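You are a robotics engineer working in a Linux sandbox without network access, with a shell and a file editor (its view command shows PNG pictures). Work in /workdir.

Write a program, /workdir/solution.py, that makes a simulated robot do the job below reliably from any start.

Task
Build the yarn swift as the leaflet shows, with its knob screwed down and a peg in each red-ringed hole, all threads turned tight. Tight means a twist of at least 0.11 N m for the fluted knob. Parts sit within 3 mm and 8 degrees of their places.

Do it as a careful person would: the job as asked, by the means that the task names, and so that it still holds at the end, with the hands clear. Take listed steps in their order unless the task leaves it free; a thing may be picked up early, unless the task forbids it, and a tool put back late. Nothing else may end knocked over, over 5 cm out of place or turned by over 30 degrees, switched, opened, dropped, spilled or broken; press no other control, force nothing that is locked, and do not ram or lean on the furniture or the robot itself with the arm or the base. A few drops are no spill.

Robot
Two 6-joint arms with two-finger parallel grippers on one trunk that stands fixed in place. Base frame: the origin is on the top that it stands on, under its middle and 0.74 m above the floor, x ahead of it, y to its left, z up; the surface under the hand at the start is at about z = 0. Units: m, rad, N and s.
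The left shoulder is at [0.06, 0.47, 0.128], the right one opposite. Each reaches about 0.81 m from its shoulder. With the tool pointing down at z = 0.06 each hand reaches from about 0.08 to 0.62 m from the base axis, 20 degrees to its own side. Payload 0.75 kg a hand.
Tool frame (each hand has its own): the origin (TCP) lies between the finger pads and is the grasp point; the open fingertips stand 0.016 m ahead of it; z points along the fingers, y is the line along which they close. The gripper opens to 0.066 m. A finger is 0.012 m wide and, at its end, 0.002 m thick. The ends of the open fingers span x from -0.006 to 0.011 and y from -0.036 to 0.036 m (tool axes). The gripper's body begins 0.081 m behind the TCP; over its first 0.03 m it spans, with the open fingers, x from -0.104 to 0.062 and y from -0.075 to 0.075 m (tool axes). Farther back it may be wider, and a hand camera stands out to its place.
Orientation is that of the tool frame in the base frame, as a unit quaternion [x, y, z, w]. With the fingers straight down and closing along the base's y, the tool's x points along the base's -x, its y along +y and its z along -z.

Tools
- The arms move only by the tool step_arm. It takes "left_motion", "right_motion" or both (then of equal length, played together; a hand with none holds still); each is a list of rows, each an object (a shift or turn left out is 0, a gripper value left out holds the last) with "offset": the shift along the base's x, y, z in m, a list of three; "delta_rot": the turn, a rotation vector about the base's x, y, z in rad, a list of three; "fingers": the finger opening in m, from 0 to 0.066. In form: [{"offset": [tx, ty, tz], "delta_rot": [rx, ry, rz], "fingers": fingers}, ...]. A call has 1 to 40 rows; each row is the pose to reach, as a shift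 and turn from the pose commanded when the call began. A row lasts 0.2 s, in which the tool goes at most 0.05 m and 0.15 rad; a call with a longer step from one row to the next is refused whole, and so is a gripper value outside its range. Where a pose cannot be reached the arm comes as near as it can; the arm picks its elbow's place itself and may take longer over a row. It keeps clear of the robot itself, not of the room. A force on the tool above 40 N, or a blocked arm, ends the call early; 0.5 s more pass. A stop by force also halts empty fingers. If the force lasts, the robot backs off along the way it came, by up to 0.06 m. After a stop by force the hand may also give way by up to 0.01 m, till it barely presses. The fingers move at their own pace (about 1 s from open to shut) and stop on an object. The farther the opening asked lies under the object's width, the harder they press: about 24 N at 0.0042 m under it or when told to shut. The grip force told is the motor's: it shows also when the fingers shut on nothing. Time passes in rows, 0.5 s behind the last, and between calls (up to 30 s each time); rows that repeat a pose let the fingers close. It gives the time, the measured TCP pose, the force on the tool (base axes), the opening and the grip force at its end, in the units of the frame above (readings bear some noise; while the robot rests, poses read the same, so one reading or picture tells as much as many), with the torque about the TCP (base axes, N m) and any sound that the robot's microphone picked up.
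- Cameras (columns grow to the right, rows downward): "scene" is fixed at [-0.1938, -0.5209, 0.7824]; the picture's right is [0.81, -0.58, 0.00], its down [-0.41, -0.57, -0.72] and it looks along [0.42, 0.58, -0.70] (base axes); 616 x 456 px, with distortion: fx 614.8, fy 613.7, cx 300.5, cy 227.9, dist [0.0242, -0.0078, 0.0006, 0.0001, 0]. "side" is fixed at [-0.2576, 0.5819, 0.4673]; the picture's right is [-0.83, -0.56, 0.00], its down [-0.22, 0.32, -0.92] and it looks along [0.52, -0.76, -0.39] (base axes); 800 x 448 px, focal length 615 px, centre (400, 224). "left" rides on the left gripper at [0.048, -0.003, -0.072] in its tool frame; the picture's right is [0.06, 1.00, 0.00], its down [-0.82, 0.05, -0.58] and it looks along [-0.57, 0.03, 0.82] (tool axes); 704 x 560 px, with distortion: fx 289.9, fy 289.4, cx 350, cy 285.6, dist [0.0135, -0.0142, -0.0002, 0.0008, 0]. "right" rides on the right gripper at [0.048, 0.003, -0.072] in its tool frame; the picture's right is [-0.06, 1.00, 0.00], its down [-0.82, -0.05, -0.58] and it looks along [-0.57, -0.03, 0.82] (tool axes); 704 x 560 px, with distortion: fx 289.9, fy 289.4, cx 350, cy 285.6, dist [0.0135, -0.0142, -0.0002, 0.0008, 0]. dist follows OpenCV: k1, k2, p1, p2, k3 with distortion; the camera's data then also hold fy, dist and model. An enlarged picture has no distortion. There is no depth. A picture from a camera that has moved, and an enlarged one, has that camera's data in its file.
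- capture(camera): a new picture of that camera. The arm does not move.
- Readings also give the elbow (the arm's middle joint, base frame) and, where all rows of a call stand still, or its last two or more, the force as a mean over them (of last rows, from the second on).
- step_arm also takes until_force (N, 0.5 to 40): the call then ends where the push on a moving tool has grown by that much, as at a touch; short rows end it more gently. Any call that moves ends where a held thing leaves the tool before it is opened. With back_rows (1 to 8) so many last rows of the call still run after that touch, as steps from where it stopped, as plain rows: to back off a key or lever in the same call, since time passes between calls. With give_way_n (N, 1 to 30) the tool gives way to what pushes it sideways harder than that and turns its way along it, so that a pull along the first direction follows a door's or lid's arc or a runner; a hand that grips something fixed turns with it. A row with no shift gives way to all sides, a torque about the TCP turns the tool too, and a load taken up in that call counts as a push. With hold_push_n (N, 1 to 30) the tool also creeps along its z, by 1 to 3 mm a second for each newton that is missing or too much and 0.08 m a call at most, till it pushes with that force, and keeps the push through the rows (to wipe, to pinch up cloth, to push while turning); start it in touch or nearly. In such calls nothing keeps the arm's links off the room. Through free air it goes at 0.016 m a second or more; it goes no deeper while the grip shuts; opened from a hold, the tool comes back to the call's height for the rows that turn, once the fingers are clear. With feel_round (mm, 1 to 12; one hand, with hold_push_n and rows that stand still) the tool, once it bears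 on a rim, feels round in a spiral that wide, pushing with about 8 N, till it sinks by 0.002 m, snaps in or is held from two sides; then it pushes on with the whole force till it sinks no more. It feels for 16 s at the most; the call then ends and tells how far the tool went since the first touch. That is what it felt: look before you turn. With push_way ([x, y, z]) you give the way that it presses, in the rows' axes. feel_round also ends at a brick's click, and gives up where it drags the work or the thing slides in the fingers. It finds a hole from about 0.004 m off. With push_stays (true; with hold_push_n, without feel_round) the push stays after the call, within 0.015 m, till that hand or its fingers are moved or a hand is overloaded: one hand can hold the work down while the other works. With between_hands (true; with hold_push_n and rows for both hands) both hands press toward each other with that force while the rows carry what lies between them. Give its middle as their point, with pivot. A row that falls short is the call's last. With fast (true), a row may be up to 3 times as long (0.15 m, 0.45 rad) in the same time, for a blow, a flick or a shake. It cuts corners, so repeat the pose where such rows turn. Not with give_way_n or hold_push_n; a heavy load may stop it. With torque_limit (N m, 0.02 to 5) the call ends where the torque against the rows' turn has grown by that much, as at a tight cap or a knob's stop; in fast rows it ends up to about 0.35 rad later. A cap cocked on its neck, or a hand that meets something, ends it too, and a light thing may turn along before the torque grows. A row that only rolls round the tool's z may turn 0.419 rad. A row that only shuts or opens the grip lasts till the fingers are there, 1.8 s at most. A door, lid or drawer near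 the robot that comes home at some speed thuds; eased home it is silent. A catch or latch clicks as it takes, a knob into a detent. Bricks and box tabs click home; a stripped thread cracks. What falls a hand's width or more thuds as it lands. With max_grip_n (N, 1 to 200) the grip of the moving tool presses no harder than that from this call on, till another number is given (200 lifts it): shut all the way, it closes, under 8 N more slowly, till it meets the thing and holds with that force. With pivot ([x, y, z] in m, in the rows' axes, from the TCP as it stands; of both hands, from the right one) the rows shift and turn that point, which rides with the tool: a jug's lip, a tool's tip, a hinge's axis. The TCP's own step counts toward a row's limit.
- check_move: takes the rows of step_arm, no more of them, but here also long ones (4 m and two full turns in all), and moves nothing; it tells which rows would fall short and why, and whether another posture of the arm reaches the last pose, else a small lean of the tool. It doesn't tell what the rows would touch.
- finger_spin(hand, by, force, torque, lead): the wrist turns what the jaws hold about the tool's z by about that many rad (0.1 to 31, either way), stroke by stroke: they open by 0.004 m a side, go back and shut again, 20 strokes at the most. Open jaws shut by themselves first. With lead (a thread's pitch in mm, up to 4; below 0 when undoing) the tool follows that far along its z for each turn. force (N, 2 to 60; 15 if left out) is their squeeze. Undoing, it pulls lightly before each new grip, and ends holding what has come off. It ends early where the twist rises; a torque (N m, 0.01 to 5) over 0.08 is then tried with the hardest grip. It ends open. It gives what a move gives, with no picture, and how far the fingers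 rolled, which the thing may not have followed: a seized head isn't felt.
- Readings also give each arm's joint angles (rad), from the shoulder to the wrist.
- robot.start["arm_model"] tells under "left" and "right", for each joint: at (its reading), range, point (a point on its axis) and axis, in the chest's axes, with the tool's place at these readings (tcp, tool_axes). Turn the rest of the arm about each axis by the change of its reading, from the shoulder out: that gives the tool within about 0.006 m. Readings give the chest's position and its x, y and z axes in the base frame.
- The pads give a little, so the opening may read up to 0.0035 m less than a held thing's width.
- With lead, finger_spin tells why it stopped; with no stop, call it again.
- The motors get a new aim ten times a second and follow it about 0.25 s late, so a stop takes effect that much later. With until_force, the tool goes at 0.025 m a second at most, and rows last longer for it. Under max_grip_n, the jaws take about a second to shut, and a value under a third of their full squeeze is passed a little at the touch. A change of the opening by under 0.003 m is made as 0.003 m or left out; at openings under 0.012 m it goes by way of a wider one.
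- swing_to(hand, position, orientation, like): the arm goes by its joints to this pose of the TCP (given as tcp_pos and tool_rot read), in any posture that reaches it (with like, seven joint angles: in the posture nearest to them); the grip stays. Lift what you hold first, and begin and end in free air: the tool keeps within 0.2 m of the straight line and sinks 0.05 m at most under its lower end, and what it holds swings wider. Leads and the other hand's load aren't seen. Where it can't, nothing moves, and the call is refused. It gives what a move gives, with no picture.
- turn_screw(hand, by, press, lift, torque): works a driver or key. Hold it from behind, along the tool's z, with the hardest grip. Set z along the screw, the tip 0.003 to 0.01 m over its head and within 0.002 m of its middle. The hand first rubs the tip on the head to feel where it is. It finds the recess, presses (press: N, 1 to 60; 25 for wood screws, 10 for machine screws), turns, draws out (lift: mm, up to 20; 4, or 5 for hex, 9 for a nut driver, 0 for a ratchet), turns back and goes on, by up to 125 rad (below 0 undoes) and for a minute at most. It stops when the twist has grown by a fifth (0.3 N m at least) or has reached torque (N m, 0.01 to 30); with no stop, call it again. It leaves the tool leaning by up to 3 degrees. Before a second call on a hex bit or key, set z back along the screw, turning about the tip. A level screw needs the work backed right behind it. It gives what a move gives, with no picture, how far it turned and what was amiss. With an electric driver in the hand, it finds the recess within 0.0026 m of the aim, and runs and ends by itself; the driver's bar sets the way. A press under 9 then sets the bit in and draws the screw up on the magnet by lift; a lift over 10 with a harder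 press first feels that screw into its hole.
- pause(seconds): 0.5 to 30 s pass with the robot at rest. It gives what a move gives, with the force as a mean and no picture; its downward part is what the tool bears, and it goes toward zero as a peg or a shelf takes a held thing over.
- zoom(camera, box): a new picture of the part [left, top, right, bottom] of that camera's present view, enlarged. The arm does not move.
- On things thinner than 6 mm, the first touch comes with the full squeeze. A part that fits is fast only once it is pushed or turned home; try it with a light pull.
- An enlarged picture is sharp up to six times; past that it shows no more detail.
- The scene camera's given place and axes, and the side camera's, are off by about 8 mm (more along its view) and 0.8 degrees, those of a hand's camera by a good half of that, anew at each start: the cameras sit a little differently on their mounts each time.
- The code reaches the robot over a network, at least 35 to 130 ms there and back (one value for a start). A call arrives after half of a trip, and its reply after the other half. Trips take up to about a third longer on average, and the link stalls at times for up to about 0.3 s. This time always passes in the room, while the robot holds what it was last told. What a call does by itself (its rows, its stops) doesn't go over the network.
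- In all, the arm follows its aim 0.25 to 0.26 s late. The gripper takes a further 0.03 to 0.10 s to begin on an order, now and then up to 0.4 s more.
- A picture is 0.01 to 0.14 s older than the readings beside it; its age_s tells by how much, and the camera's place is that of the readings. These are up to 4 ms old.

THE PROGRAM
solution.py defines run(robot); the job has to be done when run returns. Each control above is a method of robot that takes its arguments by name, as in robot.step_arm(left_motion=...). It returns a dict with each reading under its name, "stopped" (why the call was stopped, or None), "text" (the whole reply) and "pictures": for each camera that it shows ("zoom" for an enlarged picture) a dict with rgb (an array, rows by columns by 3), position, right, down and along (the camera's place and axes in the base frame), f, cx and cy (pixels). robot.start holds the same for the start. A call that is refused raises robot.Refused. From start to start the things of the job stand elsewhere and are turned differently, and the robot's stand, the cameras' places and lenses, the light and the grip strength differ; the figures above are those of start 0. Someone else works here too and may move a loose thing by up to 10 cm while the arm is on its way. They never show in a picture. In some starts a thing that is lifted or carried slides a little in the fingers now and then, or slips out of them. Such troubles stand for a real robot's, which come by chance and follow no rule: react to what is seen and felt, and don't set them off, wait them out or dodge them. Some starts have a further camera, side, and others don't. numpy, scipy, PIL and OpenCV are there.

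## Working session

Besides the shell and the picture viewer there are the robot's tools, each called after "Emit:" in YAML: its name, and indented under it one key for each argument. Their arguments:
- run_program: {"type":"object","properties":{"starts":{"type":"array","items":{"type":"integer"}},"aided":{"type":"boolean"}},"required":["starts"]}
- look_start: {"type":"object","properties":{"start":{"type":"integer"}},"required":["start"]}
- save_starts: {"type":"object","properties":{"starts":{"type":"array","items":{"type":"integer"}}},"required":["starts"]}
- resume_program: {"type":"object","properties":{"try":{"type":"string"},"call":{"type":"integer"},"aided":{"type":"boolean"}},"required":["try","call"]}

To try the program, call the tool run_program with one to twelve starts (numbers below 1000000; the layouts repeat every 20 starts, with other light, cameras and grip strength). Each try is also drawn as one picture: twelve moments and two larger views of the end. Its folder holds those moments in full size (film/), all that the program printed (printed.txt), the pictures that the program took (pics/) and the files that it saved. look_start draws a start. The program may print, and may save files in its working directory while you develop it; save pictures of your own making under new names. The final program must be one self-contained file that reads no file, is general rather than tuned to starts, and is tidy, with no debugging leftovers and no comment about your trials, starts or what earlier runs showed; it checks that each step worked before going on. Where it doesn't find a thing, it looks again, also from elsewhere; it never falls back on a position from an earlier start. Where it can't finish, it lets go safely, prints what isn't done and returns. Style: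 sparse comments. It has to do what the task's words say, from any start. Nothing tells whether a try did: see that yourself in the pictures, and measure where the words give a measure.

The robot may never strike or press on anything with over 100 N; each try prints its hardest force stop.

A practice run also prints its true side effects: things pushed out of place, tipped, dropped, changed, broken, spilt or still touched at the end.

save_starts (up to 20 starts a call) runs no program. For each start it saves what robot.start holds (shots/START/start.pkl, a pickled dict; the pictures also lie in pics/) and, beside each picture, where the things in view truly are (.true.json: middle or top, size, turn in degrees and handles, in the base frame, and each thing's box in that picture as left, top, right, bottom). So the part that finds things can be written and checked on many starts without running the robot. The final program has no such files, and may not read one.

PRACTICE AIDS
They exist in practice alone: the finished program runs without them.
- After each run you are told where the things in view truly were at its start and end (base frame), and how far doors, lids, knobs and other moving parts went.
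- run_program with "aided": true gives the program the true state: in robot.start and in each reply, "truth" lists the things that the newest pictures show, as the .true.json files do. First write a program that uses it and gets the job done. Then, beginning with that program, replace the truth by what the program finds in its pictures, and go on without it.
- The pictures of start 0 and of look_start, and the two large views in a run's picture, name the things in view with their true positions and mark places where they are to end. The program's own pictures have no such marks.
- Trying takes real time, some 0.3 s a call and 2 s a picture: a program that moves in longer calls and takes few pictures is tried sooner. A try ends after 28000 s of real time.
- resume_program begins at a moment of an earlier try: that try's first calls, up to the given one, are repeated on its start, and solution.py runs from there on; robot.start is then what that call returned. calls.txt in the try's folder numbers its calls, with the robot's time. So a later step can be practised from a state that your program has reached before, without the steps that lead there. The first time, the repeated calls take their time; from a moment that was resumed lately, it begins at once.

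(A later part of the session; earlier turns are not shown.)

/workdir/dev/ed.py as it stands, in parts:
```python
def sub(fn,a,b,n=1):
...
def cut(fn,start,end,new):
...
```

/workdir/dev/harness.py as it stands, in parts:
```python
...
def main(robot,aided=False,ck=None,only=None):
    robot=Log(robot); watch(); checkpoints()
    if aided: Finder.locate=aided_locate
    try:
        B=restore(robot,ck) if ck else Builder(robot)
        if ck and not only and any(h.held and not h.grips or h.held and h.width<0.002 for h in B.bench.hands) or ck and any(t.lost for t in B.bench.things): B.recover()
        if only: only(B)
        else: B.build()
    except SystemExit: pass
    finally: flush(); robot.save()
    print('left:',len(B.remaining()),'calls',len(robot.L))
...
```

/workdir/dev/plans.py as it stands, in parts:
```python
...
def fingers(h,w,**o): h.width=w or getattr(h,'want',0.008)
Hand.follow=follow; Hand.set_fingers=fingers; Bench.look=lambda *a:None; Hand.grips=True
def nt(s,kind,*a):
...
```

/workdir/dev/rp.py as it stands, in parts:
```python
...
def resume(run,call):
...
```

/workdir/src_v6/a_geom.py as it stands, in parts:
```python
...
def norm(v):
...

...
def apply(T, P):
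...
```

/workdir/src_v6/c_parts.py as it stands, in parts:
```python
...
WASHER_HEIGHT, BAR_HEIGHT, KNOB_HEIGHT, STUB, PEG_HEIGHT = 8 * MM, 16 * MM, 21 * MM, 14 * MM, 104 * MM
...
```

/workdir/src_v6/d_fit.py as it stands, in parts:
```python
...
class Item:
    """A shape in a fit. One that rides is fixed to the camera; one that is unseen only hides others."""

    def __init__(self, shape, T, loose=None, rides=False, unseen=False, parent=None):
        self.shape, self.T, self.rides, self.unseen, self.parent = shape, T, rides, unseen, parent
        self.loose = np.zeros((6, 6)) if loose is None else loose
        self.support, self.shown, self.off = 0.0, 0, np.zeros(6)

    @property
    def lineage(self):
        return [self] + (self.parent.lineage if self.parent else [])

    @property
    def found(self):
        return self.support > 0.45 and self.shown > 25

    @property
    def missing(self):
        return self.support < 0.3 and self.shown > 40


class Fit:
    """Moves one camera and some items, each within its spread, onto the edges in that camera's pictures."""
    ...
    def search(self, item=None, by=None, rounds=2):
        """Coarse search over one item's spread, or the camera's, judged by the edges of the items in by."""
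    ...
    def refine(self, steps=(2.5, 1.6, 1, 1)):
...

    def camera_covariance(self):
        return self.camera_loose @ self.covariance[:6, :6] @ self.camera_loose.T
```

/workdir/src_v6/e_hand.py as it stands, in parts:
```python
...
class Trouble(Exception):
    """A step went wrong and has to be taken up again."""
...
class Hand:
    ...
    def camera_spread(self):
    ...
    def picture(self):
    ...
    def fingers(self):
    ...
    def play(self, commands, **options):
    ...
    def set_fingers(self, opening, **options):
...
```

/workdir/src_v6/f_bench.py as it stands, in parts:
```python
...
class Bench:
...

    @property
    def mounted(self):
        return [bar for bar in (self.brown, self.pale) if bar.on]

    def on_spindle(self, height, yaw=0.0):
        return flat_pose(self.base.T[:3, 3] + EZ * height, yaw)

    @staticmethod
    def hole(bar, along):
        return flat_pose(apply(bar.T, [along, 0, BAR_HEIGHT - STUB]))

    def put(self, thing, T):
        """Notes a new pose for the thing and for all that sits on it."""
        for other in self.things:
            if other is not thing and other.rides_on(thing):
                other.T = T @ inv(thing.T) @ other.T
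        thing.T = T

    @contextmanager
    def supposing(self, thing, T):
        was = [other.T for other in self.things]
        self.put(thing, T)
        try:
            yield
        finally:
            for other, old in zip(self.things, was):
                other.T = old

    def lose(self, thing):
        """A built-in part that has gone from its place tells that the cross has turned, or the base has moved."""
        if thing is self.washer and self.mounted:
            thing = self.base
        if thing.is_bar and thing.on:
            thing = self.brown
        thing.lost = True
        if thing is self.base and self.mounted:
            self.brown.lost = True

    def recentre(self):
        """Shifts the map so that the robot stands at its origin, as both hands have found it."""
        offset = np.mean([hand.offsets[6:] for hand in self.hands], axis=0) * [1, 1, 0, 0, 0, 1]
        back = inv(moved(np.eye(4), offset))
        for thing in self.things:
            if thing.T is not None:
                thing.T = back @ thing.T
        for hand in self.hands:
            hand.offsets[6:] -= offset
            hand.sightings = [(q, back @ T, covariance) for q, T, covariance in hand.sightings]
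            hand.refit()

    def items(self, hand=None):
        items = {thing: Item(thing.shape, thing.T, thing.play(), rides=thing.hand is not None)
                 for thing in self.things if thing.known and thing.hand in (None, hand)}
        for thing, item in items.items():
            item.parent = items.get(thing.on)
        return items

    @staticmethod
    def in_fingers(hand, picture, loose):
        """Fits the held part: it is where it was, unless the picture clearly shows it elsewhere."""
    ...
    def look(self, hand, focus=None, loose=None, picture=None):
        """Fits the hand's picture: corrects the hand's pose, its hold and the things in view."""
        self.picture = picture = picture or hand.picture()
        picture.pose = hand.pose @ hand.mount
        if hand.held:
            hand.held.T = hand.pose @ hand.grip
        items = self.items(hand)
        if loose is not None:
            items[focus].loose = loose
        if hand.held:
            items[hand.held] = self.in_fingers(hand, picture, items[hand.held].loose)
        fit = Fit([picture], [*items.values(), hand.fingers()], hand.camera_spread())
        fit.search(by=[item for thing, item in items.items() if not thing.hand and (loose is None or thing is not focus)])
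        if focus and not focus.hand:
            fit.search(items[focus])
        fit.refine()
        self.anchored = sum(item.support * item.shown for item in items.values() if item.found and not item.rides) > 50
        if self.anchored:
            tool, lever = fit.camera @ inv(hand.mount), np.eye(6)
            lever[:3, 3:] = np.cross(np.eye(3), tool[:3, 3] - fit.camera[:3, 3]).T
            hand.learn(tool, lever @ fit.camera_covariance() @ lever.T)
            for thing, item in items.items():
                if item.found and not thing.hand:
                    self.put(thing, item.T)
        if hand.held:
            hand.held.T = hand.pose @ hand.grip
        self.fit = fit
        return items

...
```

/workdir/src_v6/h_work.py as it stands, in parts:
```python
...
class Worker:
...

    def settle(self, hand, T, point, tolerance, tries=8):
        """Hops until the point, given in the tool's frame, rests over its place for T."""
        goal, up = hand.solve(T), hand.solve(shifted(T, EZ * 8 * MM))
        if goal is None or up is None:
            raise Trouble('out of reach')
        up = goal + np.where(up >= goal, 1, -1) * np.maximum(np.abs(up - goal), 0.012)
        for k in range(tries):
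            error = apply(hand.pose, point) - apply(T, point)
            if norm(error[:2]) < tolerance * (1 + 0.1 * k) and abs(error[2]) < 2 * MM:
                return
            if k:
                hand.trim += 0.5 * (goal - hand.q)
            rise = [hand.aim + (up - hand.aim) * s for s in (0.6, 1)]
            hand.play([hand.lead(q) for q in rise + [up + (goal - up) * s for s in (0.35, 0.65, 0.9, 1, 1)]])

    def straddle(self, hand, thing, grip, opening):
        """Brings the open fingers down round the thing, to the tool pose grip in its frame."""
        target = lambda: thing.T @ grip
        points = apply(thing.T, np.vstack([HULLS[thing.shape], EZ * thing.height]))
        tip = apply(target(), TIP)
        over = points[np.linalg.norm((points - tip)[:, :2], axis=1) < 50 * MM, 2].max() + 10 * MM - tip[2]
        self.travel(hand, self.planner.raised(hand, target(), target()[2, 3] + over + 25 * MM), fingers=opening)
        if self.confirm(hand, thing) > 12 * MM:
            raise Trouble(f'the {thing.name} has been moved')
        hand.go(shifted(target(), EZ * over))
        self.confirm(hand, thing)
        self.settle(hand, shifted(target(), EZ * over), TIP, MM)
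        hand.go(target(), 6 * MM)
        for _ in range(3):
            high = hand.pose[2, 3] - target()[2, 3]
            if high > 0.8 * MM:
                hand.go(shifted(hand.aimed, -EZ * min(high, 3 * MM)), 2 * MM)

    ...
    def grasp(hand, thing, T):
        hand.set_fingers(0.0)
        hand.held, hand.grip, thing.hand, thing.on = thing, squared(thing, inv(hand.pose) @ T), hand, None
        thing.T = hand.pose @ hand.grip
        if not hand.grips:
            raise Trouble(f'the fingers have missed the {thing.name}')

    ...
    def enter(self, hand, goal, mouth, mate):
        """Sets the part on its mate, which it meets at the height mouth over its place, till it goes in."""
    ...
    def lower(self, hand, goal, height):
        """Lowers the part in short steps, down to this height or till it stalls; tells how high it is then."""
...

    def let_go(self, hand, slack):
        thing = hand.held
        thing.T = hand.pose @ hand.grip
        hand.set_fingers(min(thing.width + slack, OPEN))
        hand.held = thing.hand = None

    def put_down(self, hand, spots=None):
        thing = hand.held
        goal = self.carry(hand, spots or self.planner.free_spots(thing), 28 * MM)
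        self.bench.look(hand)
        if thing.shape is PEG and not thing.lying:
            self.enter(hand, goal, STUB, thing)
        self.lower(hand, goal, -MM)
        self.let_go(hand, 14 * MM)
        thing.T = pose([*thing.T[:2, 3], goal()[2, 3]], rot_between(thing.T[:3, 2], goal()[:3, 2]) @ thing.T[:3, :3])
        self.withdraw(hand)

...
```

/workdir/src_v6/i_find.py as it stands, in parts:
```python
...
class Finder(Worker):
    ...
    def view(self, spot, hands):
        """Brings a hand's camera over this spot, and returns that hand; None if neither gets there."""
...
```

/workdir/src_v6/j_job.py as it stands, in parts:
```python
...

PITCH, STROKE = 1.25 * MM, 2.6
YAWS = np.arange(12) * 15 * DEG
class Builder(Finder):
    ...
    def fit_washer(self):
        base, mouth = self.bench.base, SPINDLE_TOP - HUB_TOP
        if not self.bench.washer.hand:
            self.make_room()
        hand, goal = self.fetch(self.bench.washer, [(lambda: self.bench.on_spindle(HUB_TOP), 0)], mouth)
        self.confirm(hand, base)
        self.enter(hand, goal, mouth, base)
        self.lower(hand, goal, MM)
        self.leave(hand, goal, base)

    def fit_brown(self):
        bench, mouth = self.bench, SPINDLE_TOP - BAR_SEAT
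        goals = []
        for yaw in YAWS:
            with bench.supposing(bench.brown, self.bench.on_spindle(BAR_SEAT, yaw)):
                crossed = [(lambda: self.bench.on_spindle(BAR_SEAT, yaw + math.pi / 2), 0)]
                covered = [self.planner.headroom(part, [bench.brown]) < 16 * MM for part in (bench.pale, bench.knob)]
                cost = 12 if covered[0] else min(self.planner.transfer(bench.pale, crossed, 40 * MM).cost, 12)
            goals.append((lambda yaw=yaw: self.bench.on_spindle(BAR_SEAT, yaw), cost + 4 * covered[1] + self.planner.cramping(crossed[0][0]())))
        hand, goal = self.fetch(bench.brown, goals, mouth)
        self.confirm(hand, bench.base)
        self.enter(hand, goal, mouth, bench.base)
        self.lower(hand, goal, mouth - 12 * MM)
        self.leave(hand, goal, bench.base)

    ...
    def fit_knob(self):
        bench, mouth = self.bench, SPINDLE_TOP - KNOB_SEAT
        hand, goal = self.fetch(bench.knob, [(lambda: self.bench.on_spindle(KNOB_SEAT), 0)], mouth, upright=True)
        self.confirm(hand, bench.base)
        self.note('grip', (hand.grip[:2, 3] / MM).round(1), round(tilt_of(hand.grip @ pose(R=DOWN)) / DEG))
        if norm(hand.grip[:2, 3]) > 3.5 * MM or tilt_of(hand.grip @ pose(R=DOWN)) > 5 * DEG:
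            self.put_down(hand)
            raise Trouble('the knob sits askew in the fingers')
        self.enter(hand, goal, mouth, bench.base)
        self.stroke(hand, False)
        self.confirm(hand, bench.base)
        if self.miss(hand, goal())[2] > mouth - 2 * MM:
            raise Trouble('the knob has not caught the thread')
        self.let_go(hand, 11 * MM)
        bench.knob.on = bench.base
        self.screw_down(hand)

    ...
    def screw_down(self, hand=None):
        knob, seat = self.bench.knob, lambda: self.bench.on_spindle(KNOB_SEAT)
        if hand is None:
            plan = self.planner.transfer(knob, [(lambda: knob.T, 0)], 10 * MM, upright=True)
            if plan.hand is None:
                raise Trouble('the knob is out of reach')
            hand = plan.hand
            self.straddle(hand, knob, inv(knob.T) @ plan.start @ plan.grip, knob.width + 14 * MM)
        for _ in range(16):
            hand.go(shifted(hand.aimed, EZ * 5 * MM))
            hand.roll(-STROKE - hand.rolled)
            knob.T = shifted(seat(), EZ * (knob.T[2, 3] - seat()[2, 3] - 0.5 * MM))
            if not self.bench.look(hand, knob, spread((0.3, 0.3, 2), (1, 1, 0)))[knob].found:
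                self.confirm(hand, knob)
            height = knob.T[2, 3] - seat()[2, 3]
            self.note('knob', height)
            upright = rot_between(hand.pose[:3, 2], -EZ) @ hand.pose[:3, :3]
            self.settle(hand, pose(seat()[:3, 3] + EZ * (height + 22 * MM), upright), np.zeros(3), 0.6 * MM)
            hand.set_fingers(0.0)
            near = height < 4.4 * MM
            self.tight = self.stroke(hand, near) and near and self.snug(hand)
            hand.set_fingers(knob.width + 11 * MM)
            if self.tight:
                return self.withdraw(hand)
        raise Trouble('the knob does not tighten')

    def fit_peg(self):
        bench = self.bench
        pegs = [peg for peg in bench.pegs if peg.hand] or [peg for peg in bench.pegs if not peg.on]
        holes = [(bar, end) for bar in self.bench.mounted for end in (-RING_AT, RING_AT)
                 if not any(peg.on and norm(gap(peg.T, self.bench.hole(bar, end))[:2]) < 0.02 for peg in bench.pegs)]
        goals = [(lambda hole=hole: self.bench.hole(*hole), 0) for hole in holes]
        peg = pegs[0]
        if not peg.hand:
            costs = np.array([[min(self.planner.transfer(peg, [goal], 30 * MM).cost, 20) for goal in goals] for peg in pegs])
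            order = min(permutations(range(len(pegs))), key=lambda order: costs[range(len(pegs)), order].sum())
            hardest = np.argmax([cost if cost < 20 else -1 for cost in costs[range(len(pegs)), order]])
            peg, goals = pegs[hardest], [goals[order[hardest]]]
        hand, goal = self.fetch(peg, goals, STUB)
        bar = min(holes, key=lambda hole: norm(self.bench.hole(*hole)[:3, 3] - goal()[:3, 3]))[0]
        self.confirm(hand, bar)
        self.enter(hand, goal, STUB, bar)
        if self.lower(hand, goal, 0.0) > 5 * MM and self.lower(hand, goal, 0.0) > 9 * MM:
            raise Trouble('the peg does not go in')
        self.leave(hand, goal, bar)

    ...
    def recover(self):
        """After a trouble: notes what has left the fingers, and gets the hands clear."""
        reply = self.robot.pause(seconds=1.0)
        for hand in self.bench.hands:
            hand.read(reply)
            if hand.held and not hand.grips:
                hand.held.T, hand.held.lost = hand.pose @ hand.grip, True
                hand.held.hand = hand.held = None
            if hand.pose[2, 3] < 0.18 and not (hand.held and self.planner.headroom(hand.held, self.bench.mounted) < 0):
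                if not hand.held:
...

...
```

```bash
cd /workdir && python - <<'E'
import sys; sys.path.insert(0,'dev')
from ed import *
cut('src/f_bench.py','''    @staticmethod
    def in_fingers''','''        self.anchored = sum(''','''    @staticmethod
    def in_fingers(hand, picture, loose):
        """Fits the held part: it is where it was, unless the picture clearly shows it elsewhere."""
        picture.pose, hand.held.T = hand.pose @ hand.mount, hand.pose @ hand.grip
        stays = Item(hand.held.shape, hand.held.T, hand.held.play(), rides=True)
        slid = Item(hand.held.shape, hand.held.T, stays.loose if loose is None else loose, rides=True)
        Fit([picture], [stays, hand.fingers()]).refine((1.3, 1, 1))
        Fit([picture], [slid, hand.fingers()]).search(slid).refine()
        item = slid if slid.support > stays.support + 0.08 else stays
        if item.found:
            hand.grip = inv(hand.pose) @ item.T
        hand.held.T = hand.pose @ hand.grip
        return item

    def fitted(self, hand, picture, focus, loose, lead=(), singly=()):
        """Seeks the camera by the things in lead, or by all, then the focus and the things in singly each by itself."""
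        picture.pose = hand.pose @ hand.mount
        items = self.items(hand)
        if hand.held:
            items[hand.held] = Item(hand.held.shape, hand.held.T, rides=True, unseen=True)
        standing = [thing for thing in items if not thing.hand]
        if loose is not None and focus in standing:
            items[focus].loose = loose
        fit = Fit([picture], [*items.values(), hand.fingers()], hand.camera_spread())
        fit.search(by=[items[thing] for thing in lead or standing if loose is None or thing is not focus])
        for thing in standing:
            if thing is focus or thing in singly:
                fit.search(items[thing])
        return fit.refine(), items

    def look(self, hand, focus=None, loose=None, picture=None):
        """Fits the hand's picture: corrects the hand's pose, its hold and the things in view."""
        self.picture = picture = picture or hand.picture()
        held = hand.held and self.in_fingers(hand, picture, loose if focus is hand.held else None)
        fit, items = self.fitted(hand, picture, focus, loose)
        seen = [thing for thing, item in items.items() if item.shown > 25 and (loose is None or thing is not focus)]
        if fit.support < 0.87 and len(seen) > 1:
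            lead = max(seen, key=lambda thing: items[thing].shown * (3 if thing is focus else 1))
            singly = [thing for thing in seen if not thing.on and thing not in (lead, self.board)]
            second = self.fitted(hand, picture, focus, loose, [lead], singly)
            fit, items = second if second[0].support > fit.support + 0.03 else (fit, items)
        picture.pose = fit.camera
        if held:
            items[hand.held].support, items[hand.held].shown = held.support, held.shown
''')
sub('src/d_fit.py','''    def camera_covariance(self):''','''    @property
    def support(self):
        return sum(item.support * item.shown for item in self.items) / (sum(item.shown for item in self.items) + 1)

    def camera_covariance(self):''')
cut('src/h_work.py','''        for k in range(tries):
            error =''','''    def straddle''','''        for k in range(9):
            error = np.abs(apply(hand.pose, point) - apply(T, point))
            if norm(error[:2]) < tolerance * (1 + 0.1 * k) and error[2] < 2 * MM:
                return
            if k < 8:
                hand.trim += np.clip(0.5 * (goal - hand.q), -0.004, 0.004) * (k > 0)
                rise = [hand.aim + (up - hand.aim) * s for s in (0.6, 1)]
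                hand.play([hand.lead(q) for q in rise + [up + (goal - up) * s for s in (0.35, 0.65, 0.9, 1, 1)]])
        if norm(error[:2]) > 4 * MM or error[2] > 6 * MM:
            raise Trouble('the hand does not come to rest in place')

''')
sub('src/h_work.py','def settle(self, hand, T, point, tolerance, tries=8):','def settle(self, hand, T, point, tolerance):')
sub('src/h_work.py','''    def let_go(self''','''    def insert(self, hand, goal, mouth, mate, height):
        """Enters the held part and lowers it, down to this height or at least well past the mouth."""
        self.enter(hand, goal, mouth, mate)
        if self.lower(hand, goal, height) > mouth - 9 * MM and self.lower(hand, goal, height) > mouth - 5 * MM:
            raise Trouble(f'the {hand.held.name} does not go in')

    def let_go(self''')
sub('src/h_work.py','''            self.enter(hand, goal, STUB, thing)
        self.lower(hand, goal, -MM)''','''            self.enter(hand, goal, STUB, thing)
        self.lower(hand, goal, -MM)''')
sub('src/j_job.py','''        self.enter(hand, goal, mouth, base)
        self.lower(hand, goal, MM)
''','''        self.insert(hand, goal, mouth, base, MM)
''')
sub('src/j_job.py','''        self.enter(hand, goal, mouth, bench.base)
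        self.lower(hand, goal, mouth - 12 * MM)
''','''        self.insert(hand, goal, mouth, bench.base, mouth - 12 * MM)
''',0)
sub('src/j_job.py','''        self.enter(hand, goal, STUB, bar)
        if self.lower(hand, goal, 0.0) > 5 * MM and self.lower(hand, goal, 0.0) > 9 * MM:
            raise Trouble('the peg does not go in')
''','''        self.insert(hand, goal, STUB, bar, 0.0)
''')
sub('src/j_job.py','PITCH, STROKE = 1.25 * MM, 2.6','PITCH, STROKE, KNOB_SLACK = 1.25 * MM, 2.6, 24 * MM')
sub('src/j_job.py','self.let_go(hand, 11 * MM)','self.let_go(hand, KNOB_SLACK)')
sub('src/j_job.py','knob.width + 14 * MM)','knob.width + KNOB_SLACK)')
sub('src/j_job.py','hand.set_fingers(knob.width + 11 * MM)','hand.set_fingers(knob.width + KNOB_SLACK)')
sub('src/j_job.py','''            hand.set_fingers(0.0)
            near =''','''            hand.set_fingers(0.0)
            if not hand.holds(knob):
                raise Trouble('the fingers have missed the knob')
            near =''')
sub('src/e_hand.py','''    @property
    def grips(self):
        return abs(self.width - self.held.width + 1.5 * MM) < 4 * MM
''','''    def holds(self, thing):
        return abs(self.width - thing.width + 1.5 * MM) < 4 * MM
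''')
sub('src/h_work.py','if not hand.grips:','if not hand.holds(thing):')
sub('src/j_job.py','if hand.held and not hand.grips:','if hand.held and not hand.holds(hand.held):')
sub('dev/harness.py','h.held and not h.grips','h.held and not h.holds(h.held)')
sub('dev/plans.py','Hand.grips=True','Hand.holds=lambda *a:True')
E
sed -n '/def look/,/return items/p' src/f_bench.py; cut -c1-220 /tmp/s0.txt /tmp/s1.txt | tail -n +11
```

```text
    def look(self, hand, focus=None, loose=None, picture=None):
        """Fits the hand's picture: corrects the hand's pose, its hold and the things in view."""
        self.picture = picture = picture or hand.picture()
        held = hand.held and self.in_fingers(hand, picture, loose if focus is hand.held else None)
        fit, items = self.fitted(hand, picture, focus, loose)
        seen = [thing for thing, item in items.items() if item.shown > 25 and (loose is None or thing is not focus)]
        if fit.support < 0.87 and len(seen) > 1:
            lead = max(seen, key=lambda thing: items[thing].shown * (3 if thing is focus else 1))
            singly = [thing for thing in seen if not thing.on and thing not in (lead, self.board)]
            second = self.fitted(hand, picture, focus, loose, [lead], singly)
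            fit, items = second if second[0].support > fit.support + 0.03 else (fit, items)
        picture.pose = fit.camera
        if held:
            items[hand.held].support, items[hand.held].shown = held.support, held.shown
        self.anchored = sum(item.support * item.shown for item in items.values() if item.found and not item.rides) > 50
        if self.anchored:
            tool, lever = fit.camera @ inv(hand.mount), np.eye(6)
            lever[:3, 3:] = np.cross(np.eye(3), tool[:3, 3] - fit.camera[:3, 3]).T
            hand.learn(tool, lever @ fit.camera_covariance() @ lever.T)
            for thing, item in items.items():
                if item.found and not thing.hand:
                    self.put(thing, item.T)
        if hand.held:
            hand.held.T = hand.pose @ hand.grip
        self.fit = fit
        return items
start143 L80 None held [0.83, 0.89, 0.88] d 1.3 | boa0.77/102 pal0.83/119 peg0.97/32 | boa0.89/102 pal0.86/119 peg0.97/32
start143 looks 115 base drift [1.1 1.1] sd [0.3 0.6]
start146 looks 101 base drift [0.7 1.2] sd [0.3 0.5]
```

```bash
cd /workdir && pkill -f second.py; cut -c1-220 /tmp/s0.txt /tmp/s1.txt | tail -n +10; cat > /tmp/t2.py <<'E'
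import sys; sys.path[:0]=['/workdir/dev']
from rp import *
R,B=resume('runs/039_start145',45); b=B.bench
old=Bench.look
def look(s,*a,**k):
    r=old(s,*a,**k); print(R.k,' '.join('%s%.2f/%d'%(t.name[:3],i.support,i.shown) for t,i in r.items() if i.shown>25),b.base.T[:3,3]/MM); return r
Bench.look=look
try: B.fit_brown()
except (End,Trouble) as e: print(e)
E
python /tmp/t2.py
```

```text
start145 looks 139 base drift [ 6.2 19.1] sd [1.1 1.7]
start143 L80 None held [0.83, 0.89, 0.88] d 1.3 | boa0.77/102 pal0.83/119 peg0.97/32 | boa0.89/102 pal0.86/119 peg0.97/32
start143 looks 115 base drift [1.1 1.1] sd [0.3 0.6]
start146 looks 101 base drift [0.7 1.2] sd [0.3 0.5]
47 boa0.91/164 bas0.92/123 bro0.88/339 kno0.90/32 peg0.88/26 [354.8  50.6   8.9]
49 boa0.90/153 bas0.94/108 bro0.85/393 kno0.78/32 [354.9  50.5   9. ]
53 boa0.88/116 bas0.95/67 bro0.84/477 [354.8  50.4   9. ]
55 boa1.00/58 bas0.96/164 bro0.70/478 pal0.96/144 peg0.81/31 [354.5  50.8   8.9]
call 59: capture
```

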